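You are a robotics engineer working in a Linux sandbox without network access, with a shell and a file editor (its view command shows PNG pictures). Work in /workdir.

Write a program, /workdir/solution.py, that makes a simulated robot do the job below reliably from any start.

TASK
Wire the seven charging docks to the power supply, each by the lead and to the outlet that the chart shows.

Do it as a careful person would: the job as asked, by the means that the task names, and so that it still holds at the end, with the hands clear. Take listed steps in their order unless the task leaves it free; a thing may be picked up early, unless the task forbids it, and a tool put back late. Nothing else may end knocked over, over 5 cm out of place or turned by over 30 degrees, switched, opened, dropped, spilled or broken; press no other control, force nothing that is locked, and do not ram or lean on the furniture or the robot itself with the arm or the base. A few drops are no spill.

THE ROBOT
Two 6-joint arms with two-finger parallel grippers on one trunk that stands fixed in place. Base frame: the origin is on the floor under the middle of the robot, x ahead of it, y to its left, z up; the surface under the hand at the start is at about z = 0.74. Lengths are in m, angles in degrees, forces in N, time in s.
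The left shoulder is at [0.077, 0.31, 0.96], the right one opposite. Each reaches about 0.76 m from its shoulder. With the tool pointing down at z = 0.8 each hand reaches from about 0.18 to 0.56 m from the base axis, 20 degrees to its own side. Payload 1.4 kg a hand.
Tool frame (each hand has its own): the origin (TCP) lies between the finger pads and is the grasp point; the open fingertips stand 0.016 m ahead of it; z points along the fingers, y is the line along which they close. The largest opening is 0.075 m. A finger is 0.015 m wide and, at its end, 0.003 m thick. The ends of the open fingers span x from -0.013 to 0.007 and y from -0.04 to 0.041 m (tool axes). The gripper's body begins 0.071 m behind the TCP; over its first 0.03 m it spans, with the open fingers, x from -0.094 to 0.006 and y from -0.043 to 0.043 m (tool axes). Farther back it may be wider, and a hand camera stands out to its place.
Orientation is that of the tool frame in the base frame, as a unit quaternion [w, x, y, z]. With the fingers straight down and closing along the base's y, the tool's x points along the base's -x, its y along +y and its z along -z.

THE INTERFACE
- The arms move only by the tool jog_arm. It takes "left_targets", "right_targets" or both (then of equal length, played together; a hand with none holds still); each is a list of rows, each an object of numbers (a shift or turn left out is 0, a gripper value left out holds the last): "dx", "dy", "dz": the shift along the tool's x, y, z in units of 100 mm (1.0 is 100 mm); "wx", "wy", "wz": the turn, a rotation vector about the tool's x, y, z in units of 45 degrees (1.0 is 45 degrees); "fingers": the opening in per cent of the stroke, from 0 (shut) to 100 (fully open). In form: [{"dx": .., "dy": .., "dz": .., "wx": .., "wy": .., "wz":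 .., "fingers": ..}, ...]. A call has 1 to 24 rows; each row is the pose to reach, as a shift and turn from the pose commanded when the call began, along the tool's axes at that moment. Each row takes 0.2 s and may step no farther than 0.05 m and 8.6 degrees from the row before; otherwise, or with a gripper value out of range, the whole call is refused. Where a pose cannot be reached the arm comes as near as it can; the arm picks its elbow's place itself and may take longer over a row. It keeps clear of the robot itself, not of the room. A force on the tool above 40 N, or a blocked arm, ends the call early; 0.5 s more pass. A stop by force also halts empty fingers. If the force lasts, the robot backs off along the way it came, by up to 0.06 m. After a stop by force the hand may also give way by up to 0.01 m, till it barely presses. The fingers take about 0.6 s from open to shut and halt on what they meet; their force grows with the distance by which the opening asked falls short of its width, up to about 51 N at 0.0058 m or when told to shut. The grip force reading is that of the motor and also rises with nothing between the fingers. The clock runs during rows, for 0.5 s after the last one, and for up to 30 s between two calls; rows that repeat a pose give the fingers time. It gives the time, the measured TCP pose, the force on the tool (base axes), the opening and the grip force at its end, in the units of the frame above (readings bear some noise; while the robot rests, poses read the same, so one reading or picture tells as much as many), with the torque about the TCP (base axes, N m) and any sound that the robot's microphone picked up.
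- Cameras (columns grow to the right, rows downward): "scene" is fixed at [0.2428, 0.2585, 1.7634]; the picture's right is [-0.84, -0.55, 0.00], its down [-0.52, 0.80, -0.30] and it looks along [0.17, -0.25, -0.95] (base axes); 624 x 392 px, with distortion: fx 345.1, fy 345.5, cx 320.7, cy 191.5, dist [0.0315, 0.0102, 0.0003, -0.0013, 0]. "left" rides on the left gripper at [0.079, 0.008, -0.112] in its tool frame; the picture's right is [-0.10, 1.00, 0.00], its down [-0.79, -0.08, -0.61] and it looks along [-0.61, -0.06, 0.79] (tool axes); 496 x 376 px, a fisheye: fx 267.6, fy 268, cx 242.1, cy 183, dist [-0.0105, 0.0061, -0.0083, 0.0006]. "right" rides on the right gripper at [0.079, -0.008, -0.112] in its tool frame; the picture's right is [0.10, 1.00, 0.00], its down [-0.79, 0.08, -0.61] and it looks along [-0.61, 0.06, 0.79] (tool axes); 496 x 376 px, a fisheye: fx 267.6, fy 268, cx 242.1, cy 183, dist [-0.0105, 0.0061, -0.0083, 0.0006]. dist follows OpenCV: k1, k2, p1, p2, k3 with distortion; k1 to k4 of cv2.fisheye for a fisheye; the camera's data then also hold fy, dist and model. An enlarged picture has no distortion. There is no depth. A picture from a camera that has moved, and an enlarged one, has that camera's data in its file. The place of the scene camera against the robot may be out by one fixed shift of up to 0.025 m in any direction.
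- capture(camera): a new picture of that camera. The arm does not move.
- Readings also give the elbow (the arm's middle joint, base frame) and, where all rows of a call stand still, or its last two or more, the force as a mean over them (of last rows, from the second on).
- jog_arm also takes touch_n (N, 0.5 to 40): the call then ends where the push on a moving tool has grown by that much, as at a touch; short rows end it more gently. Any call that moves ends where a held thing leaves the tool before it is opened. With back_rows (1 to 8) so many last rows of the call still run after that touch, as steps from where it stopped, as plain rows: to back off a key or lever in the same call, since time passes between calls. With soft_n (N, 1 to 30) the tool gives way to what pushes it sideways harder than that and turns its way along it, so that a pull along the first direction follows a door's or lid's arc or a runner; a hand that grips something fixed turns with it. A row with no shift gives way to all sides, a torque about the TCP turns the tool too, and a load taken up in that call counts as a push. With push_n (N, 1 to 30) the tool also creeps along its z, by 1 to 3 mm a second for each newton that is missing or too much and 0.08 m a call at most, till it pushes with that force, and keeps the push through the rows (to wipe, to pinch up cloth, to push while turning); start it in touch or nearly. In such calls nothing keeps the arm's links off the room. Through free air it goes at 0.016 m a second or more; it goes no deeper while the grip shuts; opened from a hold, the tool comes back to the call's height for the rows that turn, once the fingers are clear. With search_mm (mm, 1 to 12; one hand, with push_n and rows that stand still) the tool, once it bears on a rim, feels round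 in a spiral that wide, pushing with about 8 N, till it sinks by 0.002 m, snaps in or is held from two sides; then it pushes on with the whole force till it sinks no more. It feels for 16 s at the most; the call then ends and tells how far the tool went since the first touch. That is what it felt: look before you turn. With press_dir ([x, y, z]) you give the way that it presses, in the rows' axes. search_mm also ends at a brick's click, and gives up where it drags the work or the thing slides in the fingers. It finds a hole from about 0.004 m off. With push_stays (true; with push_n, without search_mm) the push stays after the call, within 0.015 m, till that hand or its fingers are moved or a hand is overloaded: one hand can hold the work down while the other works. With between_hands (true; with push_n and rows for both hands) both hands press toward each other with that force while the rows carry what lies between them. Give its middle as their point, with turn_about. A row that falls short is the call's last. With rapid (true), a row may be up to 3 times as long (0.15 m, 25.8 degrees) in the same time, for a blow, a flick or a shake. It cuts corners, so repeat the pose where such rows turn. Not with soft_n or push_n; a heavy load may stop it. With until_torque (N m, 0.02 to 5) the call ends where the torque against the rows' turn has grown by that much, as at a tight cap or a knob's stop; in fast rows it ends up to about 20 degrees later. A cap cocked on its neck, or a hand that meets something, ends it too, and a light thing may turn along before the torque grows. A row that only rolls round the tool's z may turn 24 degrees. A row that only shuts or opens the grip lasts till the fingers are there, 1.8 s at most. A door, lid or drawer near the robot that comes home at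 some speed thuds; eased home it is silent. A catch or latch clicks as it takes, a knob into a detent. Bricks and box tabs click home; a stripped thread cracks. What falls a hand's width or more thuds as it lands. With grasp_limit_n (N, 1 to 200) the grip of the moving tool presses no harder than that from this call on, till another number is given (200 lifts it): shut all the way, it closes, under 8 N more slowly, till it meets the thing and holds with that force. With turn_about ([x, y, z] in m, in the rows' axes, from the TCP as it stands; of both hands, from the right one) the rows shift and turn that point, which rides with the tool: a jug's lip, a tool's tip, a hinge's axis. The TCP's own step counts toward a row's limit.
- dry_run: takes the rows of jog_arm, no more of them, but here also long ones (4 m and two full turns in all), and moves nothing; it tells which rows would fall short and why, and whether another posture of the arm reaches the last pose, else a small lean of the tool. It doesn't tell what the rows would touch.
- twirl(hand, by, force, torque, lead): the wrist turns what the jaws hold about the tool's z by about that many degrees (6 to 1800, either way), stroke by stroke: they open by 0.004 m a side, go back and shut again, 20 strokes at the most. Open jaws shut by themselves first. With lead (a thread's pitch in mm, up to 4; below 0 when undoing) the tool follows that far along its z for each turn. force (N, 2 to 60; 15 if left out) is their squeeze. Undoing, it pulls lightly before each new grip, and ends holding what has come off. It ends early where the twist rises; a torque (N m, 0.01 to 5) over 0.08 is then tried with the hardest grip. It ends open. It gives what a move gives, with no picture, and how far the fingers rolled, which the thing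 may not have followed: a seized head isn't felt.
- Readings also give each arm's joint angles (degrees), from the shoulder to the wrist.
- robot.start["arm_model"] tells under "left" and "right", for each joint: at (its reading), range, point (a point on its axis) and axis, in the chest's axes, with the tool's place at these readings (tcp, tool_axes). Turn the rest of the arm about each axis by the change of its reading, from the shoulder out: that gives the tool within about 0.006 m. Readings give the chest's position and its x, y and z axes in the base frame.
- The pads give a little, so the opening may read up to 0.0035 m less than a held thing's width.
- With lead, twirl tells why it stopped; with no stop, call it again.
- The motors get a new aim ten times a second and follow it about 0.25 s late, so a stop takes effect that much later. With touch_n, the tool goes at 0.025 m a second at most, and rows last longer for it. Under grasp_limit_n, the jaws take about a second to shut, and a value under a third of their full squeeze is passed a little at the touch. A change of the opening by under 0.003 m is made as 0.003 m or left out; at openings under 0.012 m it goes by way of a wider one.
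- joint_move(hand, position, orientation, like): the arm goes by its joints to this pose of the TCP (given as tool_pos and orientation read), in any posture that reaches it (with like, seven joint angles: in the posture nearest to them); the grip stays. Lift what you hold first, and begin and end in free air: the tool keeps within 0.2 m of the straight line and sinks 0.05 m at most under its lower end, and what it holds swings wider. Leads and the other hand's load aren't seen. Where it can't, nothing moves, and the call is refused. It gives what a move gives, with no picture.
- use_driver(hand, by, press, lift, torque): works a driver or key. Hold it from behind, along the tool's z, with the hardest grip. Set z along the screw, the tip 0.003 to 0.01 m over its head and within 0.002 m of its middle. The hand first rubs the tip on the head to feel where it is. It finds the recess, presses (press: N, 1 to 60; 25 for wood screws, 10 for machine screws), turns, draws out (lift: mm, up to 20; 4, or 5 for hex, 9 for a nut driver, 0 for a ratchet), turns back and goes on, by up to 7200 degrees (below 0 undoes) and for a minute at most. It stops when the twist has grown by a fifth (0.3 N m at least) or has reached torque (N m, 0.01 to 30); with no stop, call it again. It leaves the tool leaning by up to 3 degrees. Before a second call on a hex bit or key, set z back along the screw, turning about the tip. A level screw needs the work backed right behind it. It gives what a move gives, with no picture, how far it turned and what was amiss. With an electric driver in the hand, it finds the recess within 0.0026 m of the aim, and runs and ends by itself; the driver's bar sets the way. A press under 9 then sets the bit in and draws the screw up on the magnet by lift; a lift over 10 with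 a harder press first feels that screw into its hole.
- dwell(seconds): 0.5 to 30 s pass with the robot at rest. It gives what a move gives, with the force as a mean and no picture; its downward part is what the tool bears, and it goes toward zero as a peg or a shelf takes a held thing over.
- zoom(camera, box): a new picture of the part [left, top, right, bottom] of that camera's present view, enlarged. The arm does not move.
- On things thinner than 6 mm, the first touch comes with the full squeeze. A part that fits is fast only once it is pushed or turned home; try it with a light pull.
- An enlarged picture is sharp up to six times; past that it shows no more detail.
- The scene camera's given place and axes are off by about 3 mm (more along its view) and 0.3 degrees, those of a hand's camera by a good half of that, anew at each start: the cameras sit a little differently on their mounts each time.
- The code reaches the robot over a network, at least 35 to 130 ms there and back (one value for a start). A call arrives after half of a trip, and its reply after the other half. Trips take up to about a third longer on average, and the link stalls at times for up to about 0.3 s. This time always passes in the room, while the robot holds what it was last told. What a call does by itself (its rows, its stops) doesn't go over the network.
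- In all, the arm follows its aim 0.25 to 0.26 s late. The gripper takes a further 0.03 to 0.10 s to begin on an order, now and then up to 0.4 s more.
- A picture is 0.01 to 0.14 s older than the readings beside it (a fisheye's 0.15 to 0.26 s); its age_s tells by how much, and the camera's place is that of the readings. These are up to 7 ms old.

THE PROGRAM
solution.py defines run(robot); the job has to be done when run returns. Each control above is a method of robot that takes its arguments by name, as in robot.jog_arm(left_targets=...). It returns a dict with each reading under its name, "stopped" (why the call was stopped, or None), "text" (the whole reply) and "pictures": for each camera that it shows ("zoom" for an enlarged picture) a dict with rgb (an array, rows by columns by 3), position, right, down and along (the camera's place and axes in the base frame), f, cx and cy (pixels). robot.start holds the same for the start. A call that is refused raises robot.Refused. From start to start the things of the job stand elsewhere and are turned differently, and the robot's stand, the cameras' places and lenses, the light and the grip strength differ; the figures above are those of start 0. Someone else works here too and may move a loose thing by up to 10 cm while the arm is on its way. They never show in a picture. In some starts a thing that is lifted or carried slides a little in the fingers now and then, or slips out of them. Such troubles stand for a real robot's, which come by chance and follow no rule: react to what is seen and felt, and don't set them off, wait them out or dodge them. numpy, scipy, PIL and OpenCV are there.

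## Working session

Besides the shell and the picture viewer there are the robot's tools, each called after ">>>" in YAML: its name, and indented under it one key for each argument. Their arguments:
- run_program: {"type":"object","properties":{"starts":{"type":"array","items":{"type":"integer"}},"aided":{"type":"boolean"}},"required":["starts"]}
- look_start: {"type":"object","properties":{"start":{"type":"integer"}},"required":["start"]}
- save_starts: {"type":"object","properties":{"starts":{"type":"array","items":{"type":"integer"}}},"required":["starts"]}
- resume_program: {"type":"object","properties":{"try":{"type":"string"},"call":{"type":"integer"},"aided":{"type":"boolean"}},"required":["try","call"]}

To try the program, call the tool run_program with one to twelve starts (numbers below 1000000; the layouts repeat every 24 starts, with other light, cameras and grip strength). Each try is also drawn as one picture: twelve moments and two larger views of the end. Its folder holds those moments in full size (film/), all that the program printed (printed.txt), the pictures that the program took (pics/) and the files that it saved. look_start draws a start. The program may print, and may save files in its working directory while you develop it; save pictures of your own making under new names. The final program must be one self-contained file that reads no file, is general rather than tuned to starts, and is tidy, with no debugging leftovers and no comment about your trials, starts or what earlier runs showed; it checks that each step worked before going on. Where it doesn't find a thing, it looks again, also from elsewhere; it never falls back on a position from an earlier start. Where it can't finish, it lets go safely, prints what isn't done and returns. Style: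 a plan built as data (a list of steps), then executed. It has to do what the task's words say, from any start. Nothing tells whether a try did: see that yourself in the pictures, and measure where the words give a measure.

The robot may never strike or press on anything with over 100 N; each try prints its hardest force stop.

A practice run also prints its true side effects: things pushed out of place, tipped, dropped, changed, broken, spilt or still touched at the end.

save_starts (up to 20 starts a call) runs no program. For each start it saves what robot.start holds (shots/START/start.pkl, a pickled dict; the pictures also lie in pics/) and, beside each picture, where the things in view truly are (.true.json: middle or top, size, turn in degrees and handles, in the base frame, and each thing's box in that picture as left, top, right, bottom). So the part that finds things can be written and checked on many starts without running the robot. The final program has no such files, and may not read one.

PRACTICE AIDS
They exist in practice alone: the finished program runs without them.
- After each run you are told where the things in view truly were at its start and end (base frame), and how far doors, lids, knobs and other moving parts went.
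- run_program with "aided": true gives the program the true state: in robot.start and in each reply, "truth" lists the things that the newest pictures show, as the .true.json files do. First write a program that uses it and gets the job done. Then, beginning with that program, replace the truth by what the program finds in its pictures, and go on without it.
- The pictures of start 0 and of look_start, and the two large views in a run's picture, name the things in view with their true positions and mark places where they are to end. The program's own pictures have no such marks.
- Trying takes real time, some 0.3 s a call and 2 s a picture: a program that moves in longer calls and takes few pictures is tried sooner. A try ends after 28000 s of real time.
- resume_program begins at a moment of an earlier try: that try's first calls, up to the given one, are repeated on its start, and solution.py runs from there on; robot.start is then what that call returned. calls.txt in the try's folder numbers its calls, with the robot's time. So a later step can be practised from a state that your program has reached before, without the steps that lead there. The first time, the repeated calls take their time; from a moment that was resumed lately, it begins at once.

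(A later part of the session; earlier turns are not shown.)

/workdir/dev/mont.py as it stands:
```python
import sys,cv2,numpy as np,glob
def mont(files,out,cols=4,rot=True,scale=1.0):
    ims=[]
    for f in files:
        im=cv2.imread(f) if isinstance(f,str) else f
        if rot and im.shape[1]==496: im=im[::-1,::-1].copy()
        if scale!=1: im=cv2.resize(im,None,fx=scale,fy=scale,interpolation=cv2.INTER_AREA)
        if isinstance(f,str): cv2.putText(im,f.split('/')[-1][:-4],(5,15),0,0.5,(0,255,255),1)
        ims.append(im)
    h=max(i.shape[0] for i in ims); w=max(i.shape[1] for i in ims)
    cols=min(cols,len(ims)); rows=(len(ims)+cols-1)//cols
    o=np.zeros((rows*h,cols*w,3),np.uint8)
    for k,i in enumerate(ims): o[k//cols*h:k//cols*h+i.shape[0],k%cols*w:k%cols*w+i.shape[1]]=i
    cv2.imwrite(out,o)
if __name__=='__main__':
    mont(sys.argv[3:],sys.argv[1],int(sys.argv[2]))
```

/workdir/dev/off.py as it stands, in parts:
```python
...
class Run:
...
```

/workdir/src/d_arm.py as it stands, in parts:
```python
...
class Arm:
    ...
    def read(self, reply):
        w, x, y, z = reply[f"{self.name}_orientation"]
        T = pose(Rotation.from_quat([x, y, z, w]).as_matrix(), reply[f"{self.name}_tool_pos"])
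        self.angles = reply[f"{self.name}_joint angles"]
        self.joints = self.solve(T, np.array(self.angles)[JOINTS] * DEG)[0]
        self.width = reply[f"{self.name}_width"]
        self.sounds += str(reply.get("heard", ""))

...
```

```bash
cd /workdir; cat src/g_job.py; cat dev/tail_rec.py; cat dev/exp5.py
```

```text
# ------------------------------------------------------------------------------------ the job

LEADS = {socket: colour for outlet, colour, dock in CHART for socket in (f"outlet {outlet}", f"{dock} dock")}


class Job:
    """Knows where the plugs lie and which are in, and carries out the plan's steps."""

    def __init__(self, robot):
        self.arms = {name: Arm(robot, name) for name in ("left", "right")}
        self.arms["left"].partner, self.arms["right"].partner = self.arms["right"], self.arms["left"]
        self.ready = []
        self.lying = {colour: [] for colour in COLOURS}
        self.plugged = set()
        self.spares = []  # places of plugs that wait for their dock
        self.tried = []  # places where the fingers have been before
        self.overview = None

    def use(self, arm):
        """Gets the other arm out of this one's way."""
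        park(arm.partner)
        return arm

    def nearest_arm(self, y):
        if not self.ready:
            raise Trouble("neither hand has found the station")
        return min(self.ready, key=lambda arm: abs(apply(arm.base, [0, arm.side * 0.31, 0])[1] - y))

    # Finding plugs.

    def survey(self, y, colours, back=0.0, arm=None):
        """Looks down on the table round y and notes the loose plugs of these colours there."""
        spots = [(hand, tool_pose([-150 * MM - back, y * share, 150 * MM], 15 * DEG - 2 * back))
                 for share in (1, 0.8, 0.6) for hand in (arm, self.nearest_arm(y)) if hand]
        arm, spot = next(((hand, spot) for hand, spot in spots if hand.reaches(spot)), (None, None))
        if arm is None:
            return []
        self.use(arm).move(spot, pace=45 * MM, opening=STROKE)
        area = (-220 * MM - 1.6 * back, 65 * MM, max(y - 170 * MM, -0.42), min(y + 170 * MM, 0.42))
        view = self.overview = arm.look([(x, side, TABLE) for x in area[:2] for side in area[2:]])
        seen = []
        for colour in colours:
            found = [plug for plug, _ in find_plugs(view, colour, area) if self.is_loose(view, colour, plug)]
            self.lying[colour] = found + [plug for plug in self.lying[colour] if abs(plug[1, 3] - y) > 150 * MM
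                                          and all(distance(plug, other) > 25 * MM for other in found)]
            seen += [(colour, plug) for plug in found]
        say("survey", arm.name, round(y * 1000), *[c + show(p) for c, p in seen])
        return seen

    def is_loose(self, view, colour, plug):
        """Whether a plug that seems to lie on the table is neither plugged in nor the station."""
        eye = view.camera[:3, 3]
        for socket in (socket for socket in self.plugged if LEADS[socket] == colour):
            if np.linalg.norm(np.cross(seated(socket)[:3, 3] - eye, unit(plug[:3, 3] - eye))) < 10 * MM:
                return False
        return not on_station(plug[:3, 3], 5 * MM)

    def find(self, colour, toward):
        """Looks for the loose plugs of a lead: where they were last, then all over the table."""
        known = [plug for plug in self.lying[colour] if not self.is_spare(plug)] or self.lying[colour]
        hint = np.mean([plug[1, 3] for plug in known]) if known else toward
        places = sorted(np.arange(-300, 301, 150) * MM, key=lambda y: abs(y - hint))
        for y, back in [(hint, 0)] + [(y, back) for back in (0, 70 * MM) for y in places]:
            seen = self.survey(y, [colour], back, self.nearest_arm(toward))
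            if seen:
                return [plug for _, plug in seen]
        raise Trouble(f"no loose {colour} plug is in sight")

    def is_spare(self, plug):
        return any(distance(plug, spare) < 50 * MM for spare in self.spares)

    def inspect(self, arm, colour, plug):
        """Looks down on a plug from close by. Returns the loose plugs there and the picture."""
        heading = (heading_of(plug) + np.pi / 2) % np.pi - np.pi / 2
        spots = (tool_pose(plug[:3, 3] + turn([0, 0, heading * share]) @ [10 * MM - back, 0, 125 * MM], tilt * DEG,
                           heading * share) for share in (1, 0.5, 0) for back in (0, 40 * MM) for tilt in (15, 22, 5))
        spot = next((spot for spot in spots if clearance(spot, self.plugged) > 10 * MM and arm.reaches(spot)), None)
        if spot is None:
            raise Trouble(f"the {colour} plug cannot be looked at")
        self.use(arm).move(spot, pace=40 * MM, opening=STROKE)
        view = arm.look(box_round(plug[:3, 3], [60 * MM, 60 * MM, 0]))
        x, y = plug[:2, 3]
        found = [other for other, _ in find_plugs(view, colour, (x - 50 * MM, x + 50 * MM, y - 50 * MM, y + 50 * MM))
                 if self.is_loose(view, colour, other)]
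        if not found:
            raise Trouble(f"the {colour} plug is no longer where it was")
        return found, view

    # Choosing how to take a plug and where to put it.

    def can_grasp(self, arm, plug, hold):
        tools = [shifted(tool_for(plug, hold), UP * rise * MM) for rise in (0, 75, 20, 40)]
        return all(clearance(tool, self.plugged) > 1 * MM for tool in tools) and all(map(arm.reaches, tools[:2]))

    def can_insert(self, arm, socket, hold):
        tool = tool_for(seated(socket), hold)
        above = shifted(tool, [-42 * MM, 0, CARRY - SOCKETS[socket][2]])
        return clearance(tool) > 6 * MM and arm.reaches(tool) and arm.reaches(above)

    def choose(self, plugs, view, colour, toward, socket):
        """The best plug, arm and hold, and whether they serve for the socket without a change of grip."""
        options = []
        for plug, behind, reverse in itertools.product(plugs, (4, 1, 7, 9, -3, -7), (False, True)):
            xs = (np.arange(-10, 7) - behind) * (1 - 2 * reverse)
            flanks = max(share_taken(view, COLOURS, plug, xs, side * np.arange(9.5, 15), -5) for side in (-1, 1))
            fixed = (np.linalg.norm(plug[:3, 3] - toward) + 0.5 * covered(view, colour, plug) + reverse
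                     + 0.002 * abs(behind - 4) + self.is_spare(plug))
            for arm, tilt, shallow in itertools.product(self.ready, (30, 36, 22, 43, 12, 3), (False, True)):
                hold = holding(tilt * DEG, behind * MM, 3.5 * MM * shallow, reverse)
                gaps = np.array([distance(tool_for(plug, hold), other) for other in self.tried])
                cost = (fixed + (0.012 + 0.15 * flanks if shallow else 0.3 * flanks) + 0.003 * abs(tilt - 30)
                        + 0.02 * (arm is not self.nearest_arm(toward[1]))
                        + 0.03 * np.sum(np.exp(-(gaps / (3 * MM)) ** 2) + np.exp(-(gaps / (20 * MM)) ** 2)))
                options.append((cost + 0.3, len(options), plug, arm, hold, False))
                if socket and not reverse and tilt > 20:
                    options.append((cost, len(options), plug, arm, hold, True))
        for _, _, plug, arm, hold, direct in sorted(options):
            if self.can_grasp(arm, plug, hold) and (not direct or self.can_insert(arm, socket, hold)):
                return plug, arm, hold, direct
        raise Trouble(f"no hand can get at the {colour} plug")

    def free_spot(self, arm, colour, plug, hold, wish, view, socket=None):
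        """A bare place near wish for a held plug, from where it can be taken to its socket."""
        taken = np.any([mask for _, mask in colour_layers(view).values()], axis=0).astype(np.float32)
        room = np.stack(np.broadcast_arrays(np.arange(-20, 27, 3)[:, None], np.arange(-18, 19, 2), 0), axis=-1) * MM
        lanes = np.array([SOCKETS[other][1] for other in SOCKETS if other not in self.plugged and LEADS[other] != colour])
        options = []
        for x, y, heading in itertools.product(range(-150, -45, 15), range(-300, 301, 10), (0, -30, 30, -60, 60, -90, 90)):
            spot = plug_pose(x * MM, y * MM, TABLE + RADIUS, heading * DEG)
            if distance(spot, plug) > 18 * MM:
                pixels = view.project(apply(spot, room))
                crowd = sample(taken, pixels).mean() + 0.1 * (1 - view.inside(pixels).mean())
                options.append((np.linalg.norm(spot[:2, 3] - wish[:2]) + 0.6 * crowd + 0.06 * abs(heading * DEG)
                                + 0.025 * np.exp(-((lanes - y * MM) / (14 * MM)) ** 2).max(initial=0), len(options), spot))
        takers = [(other, holding(tilt * DEG)) for other in self.ready for tilt in (30, 36, 22)
                  if socket is None or self.can_insert(other, socket, holding(tilt * DEG))]
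        fallback = None
        for _, _, spot in sorted(options)[:1500]:
            if self.can_grasp(arm, spot, hold):
                if any(self.can_grasp(other, shifted(spot, [0, -other.side * 20 * MM, 0]), grip) for other, grip in takers):
                    return spot
                fallback = spot if fallback is None else fallback
        if fallback is None:
            raise Trouble(f"there is no place to lay the {colour} plug down")
        return fallback

    def take(self, colour, plugs, toward, socket=None):
        """Picks up one of these plugs.

        Returns the arm, the hold, where the plug lay, and whether it can go straight to the socket.
        """
        plug, arm, _, _ = self.choose(plugs, self.overview, colour, toward, socket)
        plugs, view = self.inspect(arm, colour, plug)
        plug, arm, hold, direct = self.choose(plugs, view, colour, toward, socket)
        say("choice", arm.name, show(plug), "hold", show(tool_pose([0, 0, 0], TILT) @ hold), "direct", direct, "cover %.2f" % covered(view, colour, plug))
        self.tried.append(tool_for(plug, hold))
        hold = grasp(self.use(arm), colour, plug, hold, view.camera[:3, 3] - plug[:3, 3])
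        arm.move(shifted(arm.tool, UP * 30 * MM), pace=10 * MM)
        hold, view = check_hold(arm, colour, hold)
        self.lying[colour] = [other for other in self.lying[colour] if distance(other, plug) > 20 * MM]
        alone = arm.width < GRIPPED[1] and covered(view, colour, arm.tool @ hold) < 0.06
        return arm, hold, plug, alone, direct

    def put(self, arm, colour, hold, spot):
        say("put", colour, show(spot))
        self.lying[colour].append(spot)
        lay_down(arm, colour, hold, spot)

    # The steps of the plan.

    def get_bearings(self, hand):
        """Learns where the station is for one hand, and where the plugs lie on its side."""
        arm = self.use(self.arms[hand])
        calibrate(arm)
        if arm not in self.ready:
            self.ready.append(arm)
        for y in (60 * MM, 280 * MM):
            self.survey(arm.side * y, COLOURS, arm=arm)

    def set_aside(self, colour, y):
        """Lays one plug of a lead down near y, to wait there for its dock."""
        wish = np.array([-60 * MM, y, TABLE])
        for _ in range(4):
            self.survey(y, [])
            there = self.overview
            arm, hold, plug, alone, _ = self.take(colour, self.find(colour, y), wish)
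            spot = (self.free_spot(arm, colour, plug, hold, wish, there) if alone else
                    self.free_spot(arm, colour, plug, hold, plug[:3, 3], self.overview))
            self.put(arm, colour, hold, spot)
            if abs(spot[1, 3] - y) < 70 * MM:
                self.spares.append(spot)
                return
        raise Trouble(f"the {colour} plug cannot be set aside")

    def make_room(self, socket):
        """Draws back other leads' plugs that could not be reached once this socket is in use."""
        face, side, _ = SOCKETS[socket]
        limit, width = (-62 * MM, 28 * MM) if face == 0 else (-15 * MM, 42 * MM)
        others = [colour for colour in COLOURS if colour != LEADS[socket] and not self.is_wired(colour)]
        for _ in range(4):
            if not any(abs(plug[1, 3] - side) < 100 * MM for colour in others for plug in self.lying[colour]):
                return
            near = [(colour, plug) for colour, plug in self.survey(side, others)
                    if plug[0, 3] > limit and abs(plug[1, 3] - side) < width]
            if not near:
                return
            colour, plug = near[0]
            arm, hold, plug, _, _ = self.take(colour, [plug], plug[:3, 3])
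            wish = np.array([limit - 30 * MM, plug[1, 3], TABLE])
            self.put(arm, colour, hold, self.free_spot(arm, colour, plug, hold, wish, self.overview))

    def is_wired(self, colour):
        return sum(LEADS[socket] == colour for socket in self.plugged) == 2

    def connect(self, socket):
        """Puts a loose plug of the right lead into a socket."""
        colour, mouth = LEADS[socket], SOCKETS[socket]
        for relays in range(5):
            arm, hold, plug, alone, direct = self.take(colour, self.find(colour, mouth[1]), mouth, socket)
            if direct and (alone or relays > 2 and arm.width < GRIPPED[1]):
                break
            self.put(arm, colour, hold, self.free_spot(arm, colour, plug, hold, plug[:3, 3], self.overview, socket))
        else:
            raise Trouble(f"the {colour} plug cannot be brought to {socket}")
        insert(arm, colour, socket, hold)
        self.plugged.add(socket)
        self.tried.clear()
        let_go(arm)

    def shortfalls(self):
        """How far each plug stands out of its socket, as seen from above; None where it is gone."""
        readings, empty = {socket: [] for socket in self.plugged}, set()
        for y in np.array([200, 70, -70, -200]) * MM:
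            arm = self.use(self.nearest_arm(y))
            spots = [tool_pose([x * MM, y, 203 * MM], tilt * DEG) for x in (-5, -35, -65) for tilt in (15, 22)]
            arm.move(next(filter(arm.reaches, spots), spots[-1]), pace=45 * MM, opening=STROKE)
            view = arm.look(box_round([20 * MM, y, 27 * MM], [60 * MM, 150 * MM, 35 * MM]))
            near = [socket for socket in self.plugged if abs(SOCKETS[socket][1] - y) < 135 * MM]
            for socket, short in standing_out(view, near).items():
                if short is not None:
                    readings[socket].append(short)
                elif find_socket(view, SOCKETS[socket]) is not None:
                    empty.add(socket)
        say("shortfalls", {s: np.round(np.array(r) * 1000, 1).tolist() for s, r in sorted(readings.items())}, empty)
        return {socket: np.mean(shorts) if shorts else None if socket in empty else 0.0
                for socket, shorts in readings.items()}

    def reseat(self, socket, short):
        """Grips a plug that has crept out of its socket and pushes it home again."""
        options = [(arm, holding(tilt * DEG)) for tilt in (30, 36, 22) for arm in self.ready]
        arm, hold = next(((arm, hold) for arm, hold in options if self.can_insert(arm, socket, hold)), options[0])
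        self.use(arm).move(shifted(tool_for(seated(socket), hold), [-30 * MM, 0, 110 * MM]), pace=40 * MM)
        hold = grasp(arm, LEADS[socket], seated(socket, short), hold)
        arm.sounds = ""
        push_home(arm, hold, SOCKETS[socket])
        let_go(arm)

    def check_all(self):
        """Looks at every socket, and mends what is not right."""
        for _ in range(4):
            shorts = self.shortfalls()
            self.plugged -= {socket for socket, short in shorts.items() if short is None}
            faults = [socket for socket in SOCKETS if socket not in self.plugged or shorts[socket] > 2 * MM]
            if not faults:
                return
            for socket in faults:
                if socket in self.plugged:
                    self.attempt("reseat", socket, shorts[socket])
                else:
                    self.attempt("connect", socket)
        raise Trouble("these may not be right: " + ", ".join(faults))

    def finish(self):
        for arm in self.arms.values():
            park(arm)

    def attempt(self, name, *arguments):
        """Carries out a step. If it goes wrong, frees the hands and returns why."""
        say("=====", name, arguments)
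        try:
            getattr(self, name)(*arguments)
        except (Trouble, self.arms["left"].robot.Refused) as trouble:
            say("TROUBLE", trouble)
            for arm in self.ready:
                free_hand(arm)
            return str(trouble)
        return None


def standing_out(view, sockets):
    """How far the plugs in these sockets stand out, measured against each other; None if unseen."""
    slack = np.r_[6 * MM, 4 * MM, 0.3 * MM, 1e-6, 2 * DEG, 2 * DEG]
    fits = {socket: fit_plug(view, LEADS[socket], seated(socket), slack, 6 * MM) for socket in sockets}
    seen = [socket for socket in sockets if fits[socket][1] > 0.45]
    shorts = dict.fromkeys(sockets)
    if seen:
        homes = np.array([seated(socket)[:3, 3] for socket in seen])
        pixels = view.project([fits[socket][0][:3, 3] for socket in seen])
        fit_camera(view, homes, pixels, view.camera, np.r_[[2 * MM] * 3, [0.4 * DEG] * 3], 0.6)
        for socket, home, pixel in zip(seen, homes, pixels):
            shorts[socket] = home[0] - view.on_plane(pixel, 2, home[2])[0]
    return shorts


def make_plan():
    """The steps, each as the name of one of Job's methods and its arguments."""
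    ends = {colour: (f"outlet {outlet}", f"{dock} dock") for outlet, colour, dock in CHART}
    plan = [("get_bearings", "left"), ("get_bearings", "right")]
    order = {"P": "yellow:a yellow:0 red:0 red:1 green:0 green:1 white:0 white:1 blue:0 blue:1 orange:0 yellow:1 purple:0 purple:1 orange:1",
             "R": "yellow:a yellow:0 green:0 green:a white:0 blue:0 blue:1 red:0 red:1 green:1 white:1 purple:0 purple:1 orange:0 orange:1 yellow:1"}[MODE]
    for colour, end in (word.split(":") for word in order.split()):
        if end == "a":
            plan.append(("set_aside", colour, {"yellow": -150 * MM, "green": 100 * MM}[colour]))
        else:
            plan += [("make_room", ends[colour][int(end)]), ("connect", ends[colour][int(end)])]
    return plan + [("check_all",), ("finish",)]


def run(robot):
    job = Job(robot)
    for step in make_plan():
        for _ in range({"check_all": 1, "make_room": 2}.get(step[0], 4)):
            trouble = job.attempt(*step)
            if trouble is None:
                break
        else:
            print("not done:", *step, "-", trouble)


# ---- development recorder
import pickle as _pickle, time as _time, traceback as _tb
np.set_printoptions(suppress=True, precision=2, linewidth=170)
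_LOG = {"calls": [], "views": []}
class _Rec:
    def __init__(s, robot):
        s.r = robot; s.start = robot.start; s.Refused = robot.Refused
    def __getattr__(s, n):
        def f(**k):
            t = _time.time()
            r = getattr(s.r, n)(**k)
            _LOG["calls"].append((n, k, {a: b for a, b in r.items() if a != "pictures"}, _time.time() - t))
            return r
        return f
_look = Arm.look
def _rec_look(self, *a, **k):
    v = _look(self, *a, **k)
    import sys
    d = dict(hand=self.name, camera0=v.camera.copy(), tool=self.tool, focal=v.focal, centre=v.centre, n=len(_LOG["calls"]), width=self.width,
             tag="/".join(sys._getframe(i).f_code.co_name for i in (3, 2, 1)), view=v)
    for old in _LOG["views"][-8:-7]:
        if "view" in old: old["camera"] = old.pop("view").camera
    _LOG["views"].append(d)
    return v
Arm.look = _rec_look
def say(*a):
    print(f"[c{len(_LOG['calls'])} v{len(_LOG['views']) - 1}]", *a)
_run = run
def run(robot):
    global MODE
    MODE = MODE[int(round(robot.start["left_tool_pos"][0] * 1e4)) % len(MODE)]
    print("MODE", MODE)
    t = _time.time()
    try:
        _run(_Rec(robot))
    finally:
        for d in _LOG["views"]:
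            if "view" in d: d["camera"] = d.pop("view").camera
        _pickle.dump(_LOG, open("log.pkl", "wb"))
        print("real time", round(_time.time() - t), "in calls", round(sum(c[3] for c in _LOG["calls"])))
def show(p):
    return "(%.1f %.1f %.1f h%.1f p%.1f)" % (*(p[:3, 3] * 1000), heading_of(p) / DEG, pitch_of(p) / DEG)

def truth(robot, colour):
    r = robot.capture(camera="scene")
    things = r.get("truth", [])
    things = things.get("things", []) if isinstance(things, dict) else things
    return [t for t in things if colour in str(t.get("name", ""))]

def high(arm, hold, x, y, z):
    opts = [tool_for(plug_pose(x, y, z, 0, p * DEG), hold) for p in (0, 15, 30, 45, 60)]
    return next(filter(arm.reaches, opts), opts[-1])

def tell(arm, colour, hold, tag):
    inv = arm.base
    say(tag, show(arm.tool @ hold), "strain %.1f" % (arm.strain / DEG), "tcp", arm.chain(arm.joints)[0][:3, 3].round(3), [(t["name"], t.get("centre"), t.get("tilt")) for t in truth(arm.robot, colour)])

def draw_out(arm, colour, hold, spot, socket):
    x, y, _ = (arm.tool @ hold)[:3, 3]
    x = min(x, -60 * MM)
    for z in (100, 200, 300, 400):
        arm.move(high(arm, hold, x, y, z * MM), pace=25 * MM)
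        tell(arm, colour, hold, "up")
    arm.move(high(arm, hold, spot[0] + 60 * MM, spot[1], 400 * MM), pace=25 * MM)
    tell(arm, colour, hold, "over")
    arm.move(high(arm, hold, spot[0] + 60 * MM, spot[1], 340 * MM), high(arm, hold, spot[0] - 40 * MM, spot[1], 250 * MM), pace=20 * MM)
    tell(arm, colour, hold, "touch")
    arm.move(high(arm, hold, -90 * MM, (spot[1] + SOCKETS[socket][1]) / 2, 120 * MM), pace=20 * MM)
    tell(arm, colour, hold, "low")

SPOTS = dict(red=190, green=170, white=60, blue=-20, orange=-170, purple=-150, yellow=-180)
def connect(self, socket):
    colour, mouth = LEADS[socket], SOCKETS[socket]
    for relays in range(5):
        arm, hold, plug, alone, direct = self.take(colour, self.find(colour, mouth[1]), mouth, socket)
        if direct and (alone or relays > 2 and arm.width < GRIPPED[1]):
            break
        self.put(arm, colour, hold, self.free_spot(arm, colour, plug, hold, plug[:3, 3], self.overview, socket))
    else:
        raise Trouble(f"the {colour} plug cannot be brought to {socket}")
    if not any(LEADS[s] == colour for s in self.plugged):
        spot = np.array([-90, SPOTS[colour], 0]) * MM
        draw_out(arm, colour, hold, spot, socket)
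        self.lying[colour] = [plug_pose(*spot, 0)]
    insert(arm, colour, socket, hold)
    self.plugged.add(socket)
    self.tried.clear()
    let_go(arm)
    self.survey(mouth[1], COLOURS)
Job.connect = connect
def make_plan():
    ends = {colour: (f"outlet {outlet}", f"{dock} dock") for outlet, colour, dock in CHART}
    plan = [("get_bearings", "left"), ("get_bearings", "right")]
    for w in "yellow:0 red:0 red:1 green:0 green:1 white:0 white:1 blue:0 blue:1".split():
        c, e = w.split(":")
        plan.append(("connect", ends[c][int(e)]))
    return plan
```

```bash
cd /workdir; cat dev/off.py; cat dev/sum.sh dev/seg.sh dev/vw.py; ls; ls runs 2>/dev/null | head -40; nproc; free -g
```

```text
"""offline helpers: load the src modules and recorded views"""
import glob,pickle,sys,os
import numpy as np,cv2
np.set_printoptions(suppress=True,precision=2,linewidth=190)
for f in sorted(glob.glob('/workdir/src/[a-z]_*.py')): exec(compile(open(f).read(),f,'exec'))
sys.path.insert(0,'/workdir/dev')
from mont import mont
SC=np.r_[[1000]*3,[57.3]*3]
class Run:
    def __init__(s,name):
        s.dir=(glob.glob(f'/workdir/runs/{name}')+glob.glob(f'/workdir/runs/{name}_*'))[0]
        s.log=pickle.load(open(s.dir+'/log.pkl','rb'))
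        s.files=sorted(glob.glob(s.dir+'/pics/*zoom.png'),key=lambda f:int(os.path.basename(f).split('_')[0]))
        s.views=s.log['views']; s.calls=s.log['calls']
        z=np.cumsum([c[0]=='zoom' for c in s.calls]); s.files=[s.files[z[d['n']-1]-1] for d in s.views]
    def view(s,k,placed=False):
        d=s.views[k]
        v=View(dict(rgb=cv2.imread(s.files[k])[:,:,::-1],f=d['focal'],cx=d['centre'][0],cy=d['centre'][1]),d['camera' if placed else 'camera0'].copy())
        v.tool=d['tool']; return v
def draw(v,plugs=(),pts=(),up=1):
    im=np.ascontiguousarray(v.rgb[:,:,::-1]).astype(np.uint8)
    for p in plugs:
        o,_=outline(v,p)
        for x,y in v.project(apply(p,o)): cv2.circle(im,(int(x*16),int(y*16)),12,(255,0,255),-1,cv2.LINE_AA,4)
        x,y=v.project(apply(p,TIP)); cv2.circle(im,(int(x*16),int(y*16)),30,(0,255,255),1,cv2.LINE_AA,4)
    for x,y in pts: cv2.circle(im,(int(x*16),int(y*16)),20,(0,0,255),-1,cv2.LINE_AA,4)
    return im
import json
def station_origin(start):
    t=json.load(open(glob.glob(f'/workdir/shots/{start%24}/pics/*scene*.true.json')[0]))['things']
    return t
def truth_of(r,k,y0):
    rep=r.calls[r.views[k]['n']-1][2]; T=rep.get('truth',[]); T=T.get('things',[]) if isinstance(T,dict) else T
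    return [(t['name'].split()[0],np.array(t['centre'])-[0.4955,y0,0.7645],t.get('yaw'),t.get('tilt')) for t in T if t['name'].endswith(' plug')]
#!/bin/bash
# condensed story of a run
for d in /workdir/runs/$1*; do echo "## $(basename $d) $(grep MODE $d/printed.txt)"; 
python3 - $d/printed.txt <<'P'
import sys,re
out=[];cur=None
for l in open(sys.argv[1]):
    m=re.match(r"\[c(\d+) v(-?\d+)\] (.*)",l)
    if not m:
        if l.startswith('not done') or 'Error' in l: out.append('\n  '+l.strip())
        continue
    c,v,t=m.groups()
    if t.startswith('====='):
        n=t.split()[1]; a=re.sub(r"[()',]",'',' '.join(t.split()[2:])).replace('outlet ','o').replace(' dock','')
        if n in('get_bearings','finish'): continue
        cur=' %s%s@%s'%({'connect':'','make_room':'room:','set_aside':'aside:'}.get(n,n+':'),a[:12],v)
        if n!='make_room': out.append(cur); cur=None
    else:
        k=None
        if t.startswith('TROUBLE'): k='[v%s %s]'%(v,t[8:].replace('the ','').replace(' plug','')[:40])
        elif t.startswith('put'): k='+put'
        elif t.startswith('socket'): k='.'
        elif t.startswith('too wide'): k='+wide'
        elif 'pop' in t: k='+POP'
        if k:
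            if cur: out.append(cur); cur=None
            out.append(k)
print(''.join(out)[:int(2500)])
P
done
#!/bin/bash
# seg.sh run from to : printed lines between view numbers
awk -v a=$2 -v b=$3 '{ if (match($0,/ v-?[0-9]+\]/)) { v=substr($0,RSTART+2,RLENGTH-3)+0; if (v>=a && v<=b) print } }' /workdir/runs/$1/printed.txt | grep -v "stop: stopped in row . (.* hand): the arm was blocked;" | sed 's/  */ /g' | cut -c1-${4:-170}
exec(open('/workdir/dev/off.py').read())
ims=[]
for a in sys.argv[2:]:
    if 'start' in a: r=Run(a); continue
    im=cv2.imread(r.files[int(a)])[::-1,::-1].copy()
    cv2.putText(im,r.dir.split('/')[-1]+' v'+a+' '+r.views[int(a)]['tag'].split('/')[-1],(5,15),0,0.5,(0,255,255),1); ims.append(im)
mont(ims,'/workdir/v/a.png',int(sys.argv[1]),rot=False)
__pycache__
dev
pics
runs
shots
solution.py
src
src_old12
start0
v
003_start0
004_start16
005_start16
006_start16
007_start0
007_start21
007_start6
008_start16
009_start16
010_start16
011_start16
012_start0
012_start16
012_start21
012_start6
013_start0
014_start0
014_start13
014_start16
014_start2
014_start21
014_start22
014_start6
014_start7
015_start13
015_start2
015_start22
015_start7
2
               total        used        free      shared  buff/cache   available
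Mem:               3           0           3           0           0           3
Swap:              0           0           0
```

```bash
cd /workdir; dev/sum.sh 014; dev/sum.sh 015; python3 - <<'E'
exec(open('/workdir/dev/off.py').read())
r=Run('014_start13')
for k,d in enumerate(r.views[:60]): print(k,d['hand'],d['tag'],end=' | ')
E
```

```text
## 014_start0 MODE R
 aside:yellow -0.15@19+put o7@25. o2@32. aside:green 0.1@38+put o4@43. o3@50. scrubber@56. room:o1@62+put o1@67. radio@74. torch@80[v83 fingers missed green] torch@83[v85 green is no longer where it was] torch@85+put[v92 fingers missed green] torch@92[v95 fingers missed green]
  not done: connect torch dock - the fingers missed the green plug scanner@96. o5@104. battery@111. o6@118. pager@124.. mister@131. check_all:@137 torch@141[v144 fingers missed green] torch@148[v151 fingers missed green] torch@155+put[v161 green is no longer where it was] reseat:o1 np.float6@165 torch@166+put.[v176 these may not be right: outlet 1, torch ]
  not done: check_all - these may not be right: outlet 1, torch dock
## 014_start13 MODE P
 aside:yellow -0.15@19+put o7@25. o1@32.. radio@41+put. o2@51[v54 fingers missed green] o2@54+put[v58 green lead is snagged] o2@58[v60 green is no longer where it was] o2@60[v62 green is no longer where it was]
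  not done: connect outlet 2 - the green plug is no longer where it was torch@63[v66 fingers missed green] torch@66. o4@72. scanner@80......[v93 white does not go into scanner dock] scanner@93[v95 white is no longer where it was] scanner@95[v97 white is no longer where it was] scanner@97[v99 white is no longer where it was]
  not done: connect scanner dock - the white plug is no longer where it was o3@100[v102 blue is no longer where it was] o3@102[v104 blue is no longer where it was] o3@104[v106 blue is no longer where it was] o3@106[v108 blue is no longer where it was]
  not done: connect outlet 3 - the blue plug is no longer where it was scrubber@109.. o6@117. mister@124[v128 right arm does not reach there] mister@128+put+put. o5@144......[v155 purple does not go into outlet 5] o5@155......[v166 purple does not go into outlet 5] o5@166[v169 fingers missed purple] o5@169.[v178 purple slipped out of fingers]
  not done: connect outlet 5 - the purple plug slipped out of the fingers battery@179. pager@185+put. check_all:@195 o2@199[v201 green is no longer where it was] o3@201[v202 blue cannot be looked at] o5@202......[v213 purple does not go into outlet 5] scanner@213[v224 no loose white is in sight] scrubber@224[v227 right arm does not reach there] o2@231[v232 no hand can get at green] o3@232[v235 right arm does not reach there] o5@235......[v246 purple does not go into outlet 5] scanner@246[v257 no loose white is in sight] scrubber@257[v260 right arm does not reach there] o2@264[v265 no hand can get at green] o3@265[v268 right arm does not reach there] o5@268. scanner@274[v285 no loose white is in sight] scrubber@285. o1@295[v304 red is no longer where it was] o2@304......[v316 green does not go into outlet 2] o3@316[v327 no loose blue is in sight] scanner@327[v328 no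 hand can get at white][v328 these may not be right: outlet 1, outlet]
  not done: check_all - these may not be right: outlet 1, outlet 2, outlet 3, scanner dock
## 014_start16 MODE P
 aside:yellow -0.15@19+put o7@25. o1@32. radio@39. o2@46. torch@53. o4@59. scanner@66. o3@72. scrubber@78. o6@85. mister@91. o5@97. battery@104. pager@110.. check_all:@117
## 014_start2 MODE P
 aside:yellow -0.15@19+put o7@25. o1@32. radio@39. o2@46. torch@52. o4@58. scanner@66[v71 fingers missed white] scanner@71[v74 fingers missed white] scanner@74[v85 no loose white is in sight] scanner@85[v96 no loose white is in sight]
  not done: connect scanner dock - no loose white plug is in sight o3@96[v99 fingers missed blue] o3@99[v102 fingers missed blue] o3@102[v105 fingers missed blue] o3@105[v108 fingers missed blue]
  not done: connect outlet 3 - the fingers missed the blue plug scrubber@108. o6@115. mister@122[v124 yellow is no longer where it was] mister@124[v126 yellow is no longer where it was] mister@126.. o5@135. battery@142. pager@148. check_all:@154 o3@158[v167 blue is no longer where it was] scanner@167[v171 white sits badly in fingers] o3@175[v179 blue is no longer where it was] scanner@179[v180 no hand can get at white] o3@184[v188 blue is no longer where it was] scanner@188[v199 no loose white is in sight] o3@203[v212 blue is no longer where it was] scanner@212[v223 no loose white is in sight][v223 these may not be right: outlet 3, scanne]
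  not done: check_all - these may not be right: outlet 3, scanner dock
## 014_start21 MODE R
 aside:yellow -0.15@19+put room:o7@24+put o7@29. o2@36. aside:green 0.1@42+put o4@48. o3@55. scrubber@62. room:o1@68+put o1@73. radio@80. torch@86. scanner@92......[v104 white does not go into scanner dock] scanner@104[v107 fingers missed white] scanner@107[v110 white is no longer where it was] scanner@110[v112 white is no longer where it was]
  not done: connect scanner dock - the white plug is no longer where it was room:o5@112+put o5@117. battery@124. o6@131+put. pager@141. mister@147. check_all:@153 scanner@157[v159 white is no longer where it was][v159 right arm does not reach there]
  not done: check_all - the right arm does not reach there[v159 right arm does not reach there][v159 right arm does not reach there][v159 right arm does not reach there][v159 right arm does not reach there]
  not done: finish - the right arm does not reach there
## 014_start22 MODE P
 aside:yellow -0.15@19+put room:o7@24+put+put o7@33. o1@40. radio@47. o2@54. torch@61. o4@67. scanner@74[v82 white is no longer where it was] scanner@82[v93 no loose white is in sight] scanner@93[v104 no loose white is in sight] scanner@104[v115 white is no longer where it was]
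  not done: connect scanner dock - the white plug is no longer where it was o3@115. scrubber@121[v122 no hand can get at blue] scrubber@122[v123 no hand can get at blue] scrubber@123[v124 no hand can get at blue] scrubber@124[v125 no hand can get at blue]
  not done: connect scrubber dock - no hand can get at the blue plug o6@126. mister@132. o5@139. battery@146. pager@152. check_all:@158 scanner@162[v173 no loose white is in sight] scrubber@173[v177 no hand can get at blue] scanner@181[v192 no loose white is in sight] scrubber@192[v193 no hand can get at blue] scanner@197[v208 no loose white is in sight] scrubber@208[v209 no hand can get at blue] scanner@213[v224 no loose white is in sight] scrubber@224[v225 no hand can get at blue][v225 these may not be right: scanner dock, sc]
  not done: check_all - these may not be right: scanner dock, scrubber dock
## 014_start6 MODE R
 aside:yellow -0.15@19+put o7@25. o2@31. aside:green 0.1@37+put o4@42[v45 fingers missed white] o4@45[v48 fingers missed white] o4@48. o3@55. scrubber@62. room:o1@68+put o1@73. radio@80. torch@86. scanner@92. o5@100. battery@107. o6@114[v117 fingers missed orange] o6@117[v120 fingers missed orange] o6@120[v123 fingers missed orange] o6@123+put+put.. pager@139. mister@145. check_all:@151 scrubber@155[v166 no loose blue is in sight] scrubber@170[v174 no hand can get at blue] scrubber@178[v189 no loose blue is in sight] scrubber@193[v204 no loose blue is in sight][v204 these may not be right: scrubber dock]
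  not done: check_all - these may not be right: scrubber dock
## 014_start7 MODE R
 aside:yellow -0.15@19+put o7@25. o2@32. aside:green 0.1@38+put o4@43[v46 fingers missed white] o4@46. o3@53. scrubber@59. room:o1@65+put o1@70. radio@77. torch@83. scanner@89[v94 fingers missed white] scanner@94[v95 white cannot be looked at] scanner@95[v96 white cannot be looked at] scanner@96[v97 white cannot be looked at]
  not done: connect scanner dock - the white plug cannot be looked at o5@98. battery@105. o6@112. pager@118......[v129 orange does not go into pager dock] pager@129[v132 orange is no longer where it was] pager@132[v134 orange is no longer where it was] pager@134[v136 orange is no longer where it was]
  not done: connect pager dock - the orange plug is no longer where it was mister@137. check_all:@143 scanner@147[v148 white cannot be looked at] pager@148[v151 fingers missed orange] scanner@155[v156 white cannot be looked at] pager@156+put+put[v164 orange lead is snagged] reseat:o5 np.float6@168 scanner@169[v170 white cannot be looked at] pager@170. scanner@180[v181 white cannot be looked at][v181 these may not be right: scanner dock]
  not done: check_all - these may not be right: scanner dock
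## 015_start13 MODE P
 o7@19. o1@26[v27 red cannot be looked at] o1@27[v28 red cannot be looked at]
  not done: connect outlet 1 - the red plug cannot be looked at radio@28[v29 red cannot be looked at] radio@29[v30 red cannot be looked at]
  not done: connect radio dock - the red plug cannot be looked at o2@30. torch@37+put. o4@48. scanner@55..[v62 right arm does not reach there] scanner@62[v62 right arm does not reach there]
  not done: connect scanner dock - the right arm does not reach there o3@62. scrubber@69.
## 015_start2 MODE P
 o7@19. o1@26. radio@33. o2@40.. torch@48. o4@55. scanner@62. o3@69[v73 fingers missed blue] o3@73[v76 fingers missed blue]
  not done: connect outlet 3 - the fingers missed the blue plug scrubber@76[v79 fingers missed blue] scrubber@79[v82 fingers missed blue]
  not done: connect scrubber dock - the fingers missed the blue plug
## 015_start22 MODE P
 o7@19[v22 yellow is no longer where it was] o7@22. o1@29. radio@36. o2@43.... torch@53. o4@60. scanner@67. o3@74. scrubber@81[v85 blue slipped out of fingers] scrubber@85.
## 015_start7 MODE P
 o7@19. o1@26.. radio@34. o2@41.. torch@49.. o4@57. scanner@64. o3@71[v74 fingers missed blue] o3@74[v77 fingers missed blue]
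  not done: connect outlet 3 - the fingers missed the blue plug scrubber@77[v80 fingers missed blue] scrubber@80.
0 left get_bearings/calibrate/_rec_look | 1 left get_bearings/calibrate/_rec_look | 2 left get_bearings/calibrate/_rec_look | 3 left get_bearings/calibrate/_rec_look | 4 left get_bearings/calibrate/_rec_look | 5 left get_bearings/calibrate/_rec_look | 6 left get_bearings/calibrate/_rec_look | 7 left get_bearings/calibrate/_rec_look | 8 left get_bearings/survey/_rec_look | 9 left get_bearings/survey/_rec_look | 10 right get_bearings/calibrate/_rec_look | 11 right get_bearings/calibrate/_rec_look | 12 right get_bearings/calibrate/_rec_look | 13 right get_bearings/calibrate/_rec_look | 14 right get_bearings/calibrate/_rec_look | 15 right get_bearings/calibrate/_rec_look | 16 right get_bearings/calibrate/_rec_look | 17 right get_bearings/calibrate/_rec_look | 18 right get_bearings/survey/_rec_look | 19 right get_bearings/survey/_rec_look | 20 right set_aside/survey/_rec_look | 21 right find/survey/_rec_look | 22 right take/inspect/_rec_look | 23 right take/grasp/_rec_look | 24 right take/check_hold/_rec_look | 25 right make_room/survey/_rec_look | 26 right find/survey/_rec_look | 27 right take/inspect/_rec_look | 28 right take/grasp/_rec_look | 29 right take/check_hold/_rec_look | 30 right connect/insert/_rec_look | 31 right insert/check_hold/_rec_look | 32 left make_room/survey/_rec_look | 33 left find/survey/_rec_look | 34 right take/inspect/_rec_look | 35 right take/grasp/_rec_look | 36 right take/check_hold/_rec_look | 37 right connect/insert/_rec_look | 38 right insert/check_hold/_rec_look | 39 right insert/check_hold/_rec_look | 40 right insert/check_hold/_rec_look | 41 left make_room/survey/_rec_look | 42 left find/survey/_rec_look | 43 right take/inspect/_rec_look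 | 44 right take/grasp/_rec_look | 45 right take/check_hold/_rec_look | 46 left find/survey/_rec_look | 47 left take/inspect/_rec_look | 48 left take/grasp/_rec_look | 49 left take/check_hold/_rec_look | 50 left connect/insert/_rec_look | 51 left insert/check_hold/_rec_look | 52 left find/survey/_rec_look | 53 left take/inspect/_rec_look | 54 right take/grasp/_rec_look | 55 left find/survey/_rec_look | 56 left take/inspect/_rec_look | 57 left take/grasp/_rec_look | 58 left take/check_hold/_rec_look | 59 left find/survey/_rec_look | 
```

View /workdir/start0/pics/000_scene.png

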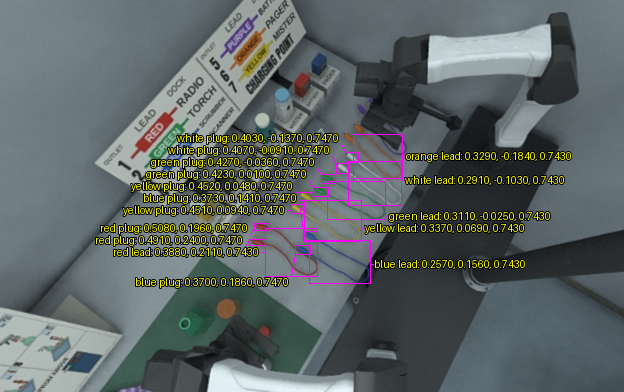

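```bash
cd /workdir; python3 dev/vw.py 3 014_start13 8 9 18 19 57 59 014_start2 70 72 97; python3 -c "
import cv2;print(cv2.imread('v/a.png').shape)"
```

```text
(1488, 1488, 3)
```

View /workdir/v/a.png

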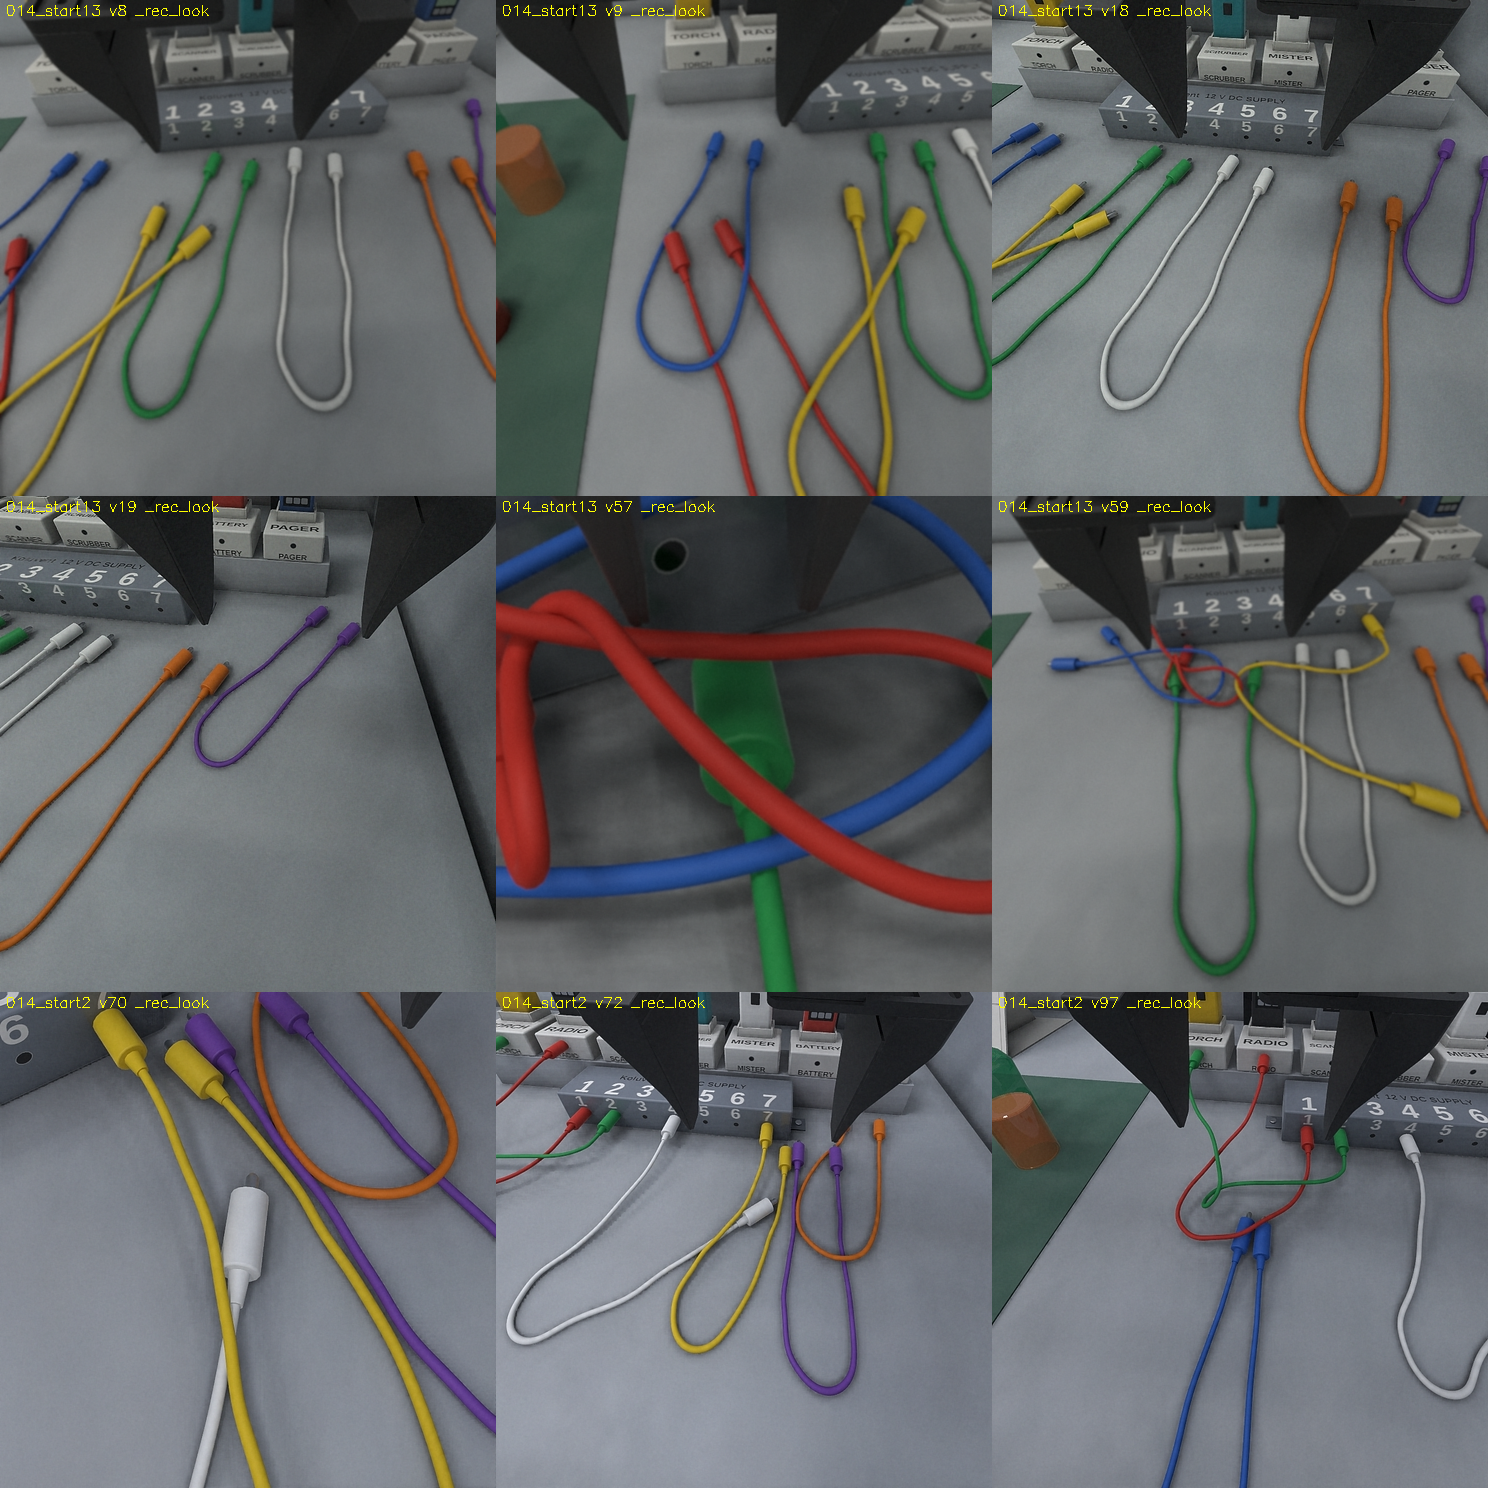

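```bash
cd /workdir; python3 - <<'E'
exec(open('/workdir/dev/off.py').read())
import json
for s in range(24):
    t=json.load(open(glob.glob(f'shots/{s}/pics/*scene*.true.json')[0]))['things']
    if s==0: print([ (x['name']) for x in t]); print(t[0])
    P={}
    for f in glob.glob(f'shots/{s}/pics/*.true.json'):
        for x in json.load(open(f))['things']:
            if x['name'].endswith(' plug'): P[tuple(np.round(x['centre'],3))]=x['name'].split()[0]
    o=[x for x in t if 'supply' in x['name']]
    print(s,[(x.get('centre') or x.get('top'),x.get('yaw')) for x in o],' '.join('%s:%s'%(c[:2],'/'.join('%d,%d'%(p[0]*1000,p[1]*1000) for p in P if P[p]==c)) for c in 'red blue yellow green white orange purple'.split()))
E
grep -h "push" runs/01[45]*/printed.txt | grep snap | sed 's/.*push \(([^)]*)\).*/\1/' | sort | uniq -c;  grep -h -A3 "poke" runs/014_start16/printed.txt | head -24
```

```text
['red lead', 'red plug', 'red plug', 'blue lead', 'blue plug', 'blue plug', 'yellow lead', 'yellow plug', 'yellow plug', 'green lead', 'green plug', 'green plug', 'white lead', 'white plug', 'white plug', 'orange lead']
{'name': 'red lead', 'centre': [0.388, 0.211, 0.743], 'corners': [[0.308, 0.203, 0.742], [0.487, 0.189, 0.747], [0.471, 0.232, 0.747], [0.314, 0.232, 0.742]], 'top_z': 0.747, 'box': [265, 228, 317, 276]}
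0 [] re:491,240/508,196 bl:370,186/373,141 ye:451,94/452,48 gr:423,10/427,-36 wh:407,-91/403,-137 or: pu:
1 [] re:346,116/370,77 bl:455,42/471,-1 ye:404,-44/405,-91 gr:464,-128/456,-174 wh:391,-215/391,-261 or: pu:
2 [] re:466,199/483,156 bl:365,63/362,45 ye:449,-8/439,-53 gr:395,-97/392,-143 wh:371,-186/370,-232 or: pu:
3 [] re:499,228/517,185 bl:431,203/433,157 ye:381,102/391,57 gr:456,72/465,27 wh:393,-76/412,-118 or: pu:
4 [] re:506,245/533,208 bl:454,179/451,130 ye:415,92/408,46 gr:408,3/401,-42 wh:426,-99/417,-144 or: pu:
5 [] re:408,288/422,243 bl:527,258/539,213 ye:375,104/381,58 gr:397,21/397,-25 wh:378,-83/403,-121 or: pu:
6 [] re:497,195/523,156 bl:393,103/365,68 ye:402,11/385,-32 gr:466,-82/449,-124 wh:424,-198/426,-244 or: pu:
7 [] re:501,293/507,247 bl:356,178/379,132 ye:447,134/426,89 gr:458,32/437,-8 wh:398,-98/383,-141 or: pu:
8 [] re:498,184/484,142 bl:441,80/418,47 ye:431,-15/440,-60 gr:444,-108/452,-153 wh:432,-198/445,-242 or: pu:
9 [] re:398,125/377,83 bl:456,39/465,-6 ye:366,-68/372,-113 gr:459,-92/472,-136 wh:428,-233/442,-276 or: pu:
10 [] re:367,203/375,158 bl:441,76/450,31 ye:376,-8/365,-51 gr:448,-46/454,-91 wh:372,-173/373,-212 or: pu:
11 [] re:509,200/519,154 bl:415,154/419,107 ye:402,33/406,-13 gr:470,49/471,3 wh:396,-126/403,-171 or: pu:
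12 [] re:486,260/512,222 bl:397,178/381,135 ye:397,95/394,49 gr:466,3/439,-34 wh:396,-95/386,-140 or: pu:
13 [] re:367,234/374,190 bl:483,188/465,146 ye:394,68/370,28 gr:461,7/443,-36 wh:457,-93/442,-136 or: pu:
14 [] re:325,272/346,238 bl:513,232/486,195 ye:445,94/426,51 gr:389,-3/382,-48 wh:459,-92/472,-136 or: pu:
15 [] re:351,270/379,233 bl:503,259/511,213 ye:401,113/419,71 gr:407,18/417,-27 wh:442,-66/444,-112 or: pu:
16 [] re:505,149/515,104 bl:390,87/376,45 ye:443,27/440,-18 gr:410,-100/428,-142 wh:373,-189/384,-233 or: pu:
17 [] re:492,193/509,143 bl:403,126/379,88 ye:417,35/393,-5 gr:421,-56/424,-102 wh:434,-145/432,-191 or: pu:
18 [] re:515,268/510,223 bl:385,177/386,132 ye:466,166/457,120 gr:432,-1/421,-45 wh:442,-90/434,-135 or: pu:
19 [] re:490,184/507,142 bl:474,84/456,38 ye:403,-13/401,-59 gr:425,-100/421,-146 wh:413,-189/423,-234 or: pu:
20 [] re:519,114/530,69 bl:382,37/376,-8 ye:404,-64/410,-110 gr:425,-153/426,-199 wh:381,-247/387,-290 or: pu:
21 [] re:400,304/408,258 bl:416,203/415,157 ye:389,84/391,38 gr:458,9/458,-37 wh:364,-80/375,-124 or: pu:
22 [] re:497,215/511,171 bl:383,142/396,97 ye:465,81/458,35 gr:422,-38/404,-80 wh:428,-133/448,-174 or: pu:
23 [] re:502,295/501,249 bl:454,188/472,147 ye:407,105/381,67 gr:465,47/452,3 wh:451,-65/465,-108 or: pu:
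      3 (10, 18, 24, 28, 32, 32)
     64 (12, 18, 23, 26, 26)
     66 (8, 12, 15, 18, 20, 20)
[c99 v31] poke [ 5.03  0.43 -1.33]
[c100 v31]   push (4, 4) [ 6.11  0.4  -0.31] 
[c101 v31]   stop: stopped in row 6 (right hand): the arm was blocked; the commanded pose is now the measured one
[c101 v31]   push (8, 12, 15, 18, 20, 20) [11.32  0.55 -0.31] 
--
[c133 v38] poke [ 4.57  2.52 -1.24]
[c134 v38]   push (4, 4) [6.36 0.6  0.42] 
[c135 v38]   push (8, 12, 15, 18, 20, 20) [16.1   3.88  3.52] 
[c136 v38]   stop: stopped in row 7 (left hand): the arm was blocked; the commanded pose is now the measured one
--
[c166 v45] poke [ 3.58  2.87 -2.32]
[c167 v45]   push (4, 4) [5.17 0.55 0.33] 
[c168 v45]   push (8, 12, 15, 18, 20, 20) [18.6   3.24  3.72] snap
[c172 v45] ===== make_room ('outlet 2',)
--
[c198 v52] poke [ 4.92  0.73 -1.7 ]
[c199 v52]   push (4, 4) [ 6.58  0.62 -0.62] 
[c200 v52]   stop: stopped in row 6 (right hand): the arm was blocked; the commanded pose is now the measured one
[c200 v52]   push (8, 12, 15, 18, 20, 20) [15.17  0.78 -0.37] snap
--
[c240 v59] poke [ 3.41  2.4  -2.32]
[c241 v59]   push (4, 4) [ 4.89  2.34 -0.96] 
[c242 v59]   stop: stopped in row 6 (left hand): the arm was blocked; the commanded pose is now the measured one
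[c242 v59]   push (8, 12, 15, 18, 20, 20) [14.11 -0.18  1.42] snap
```

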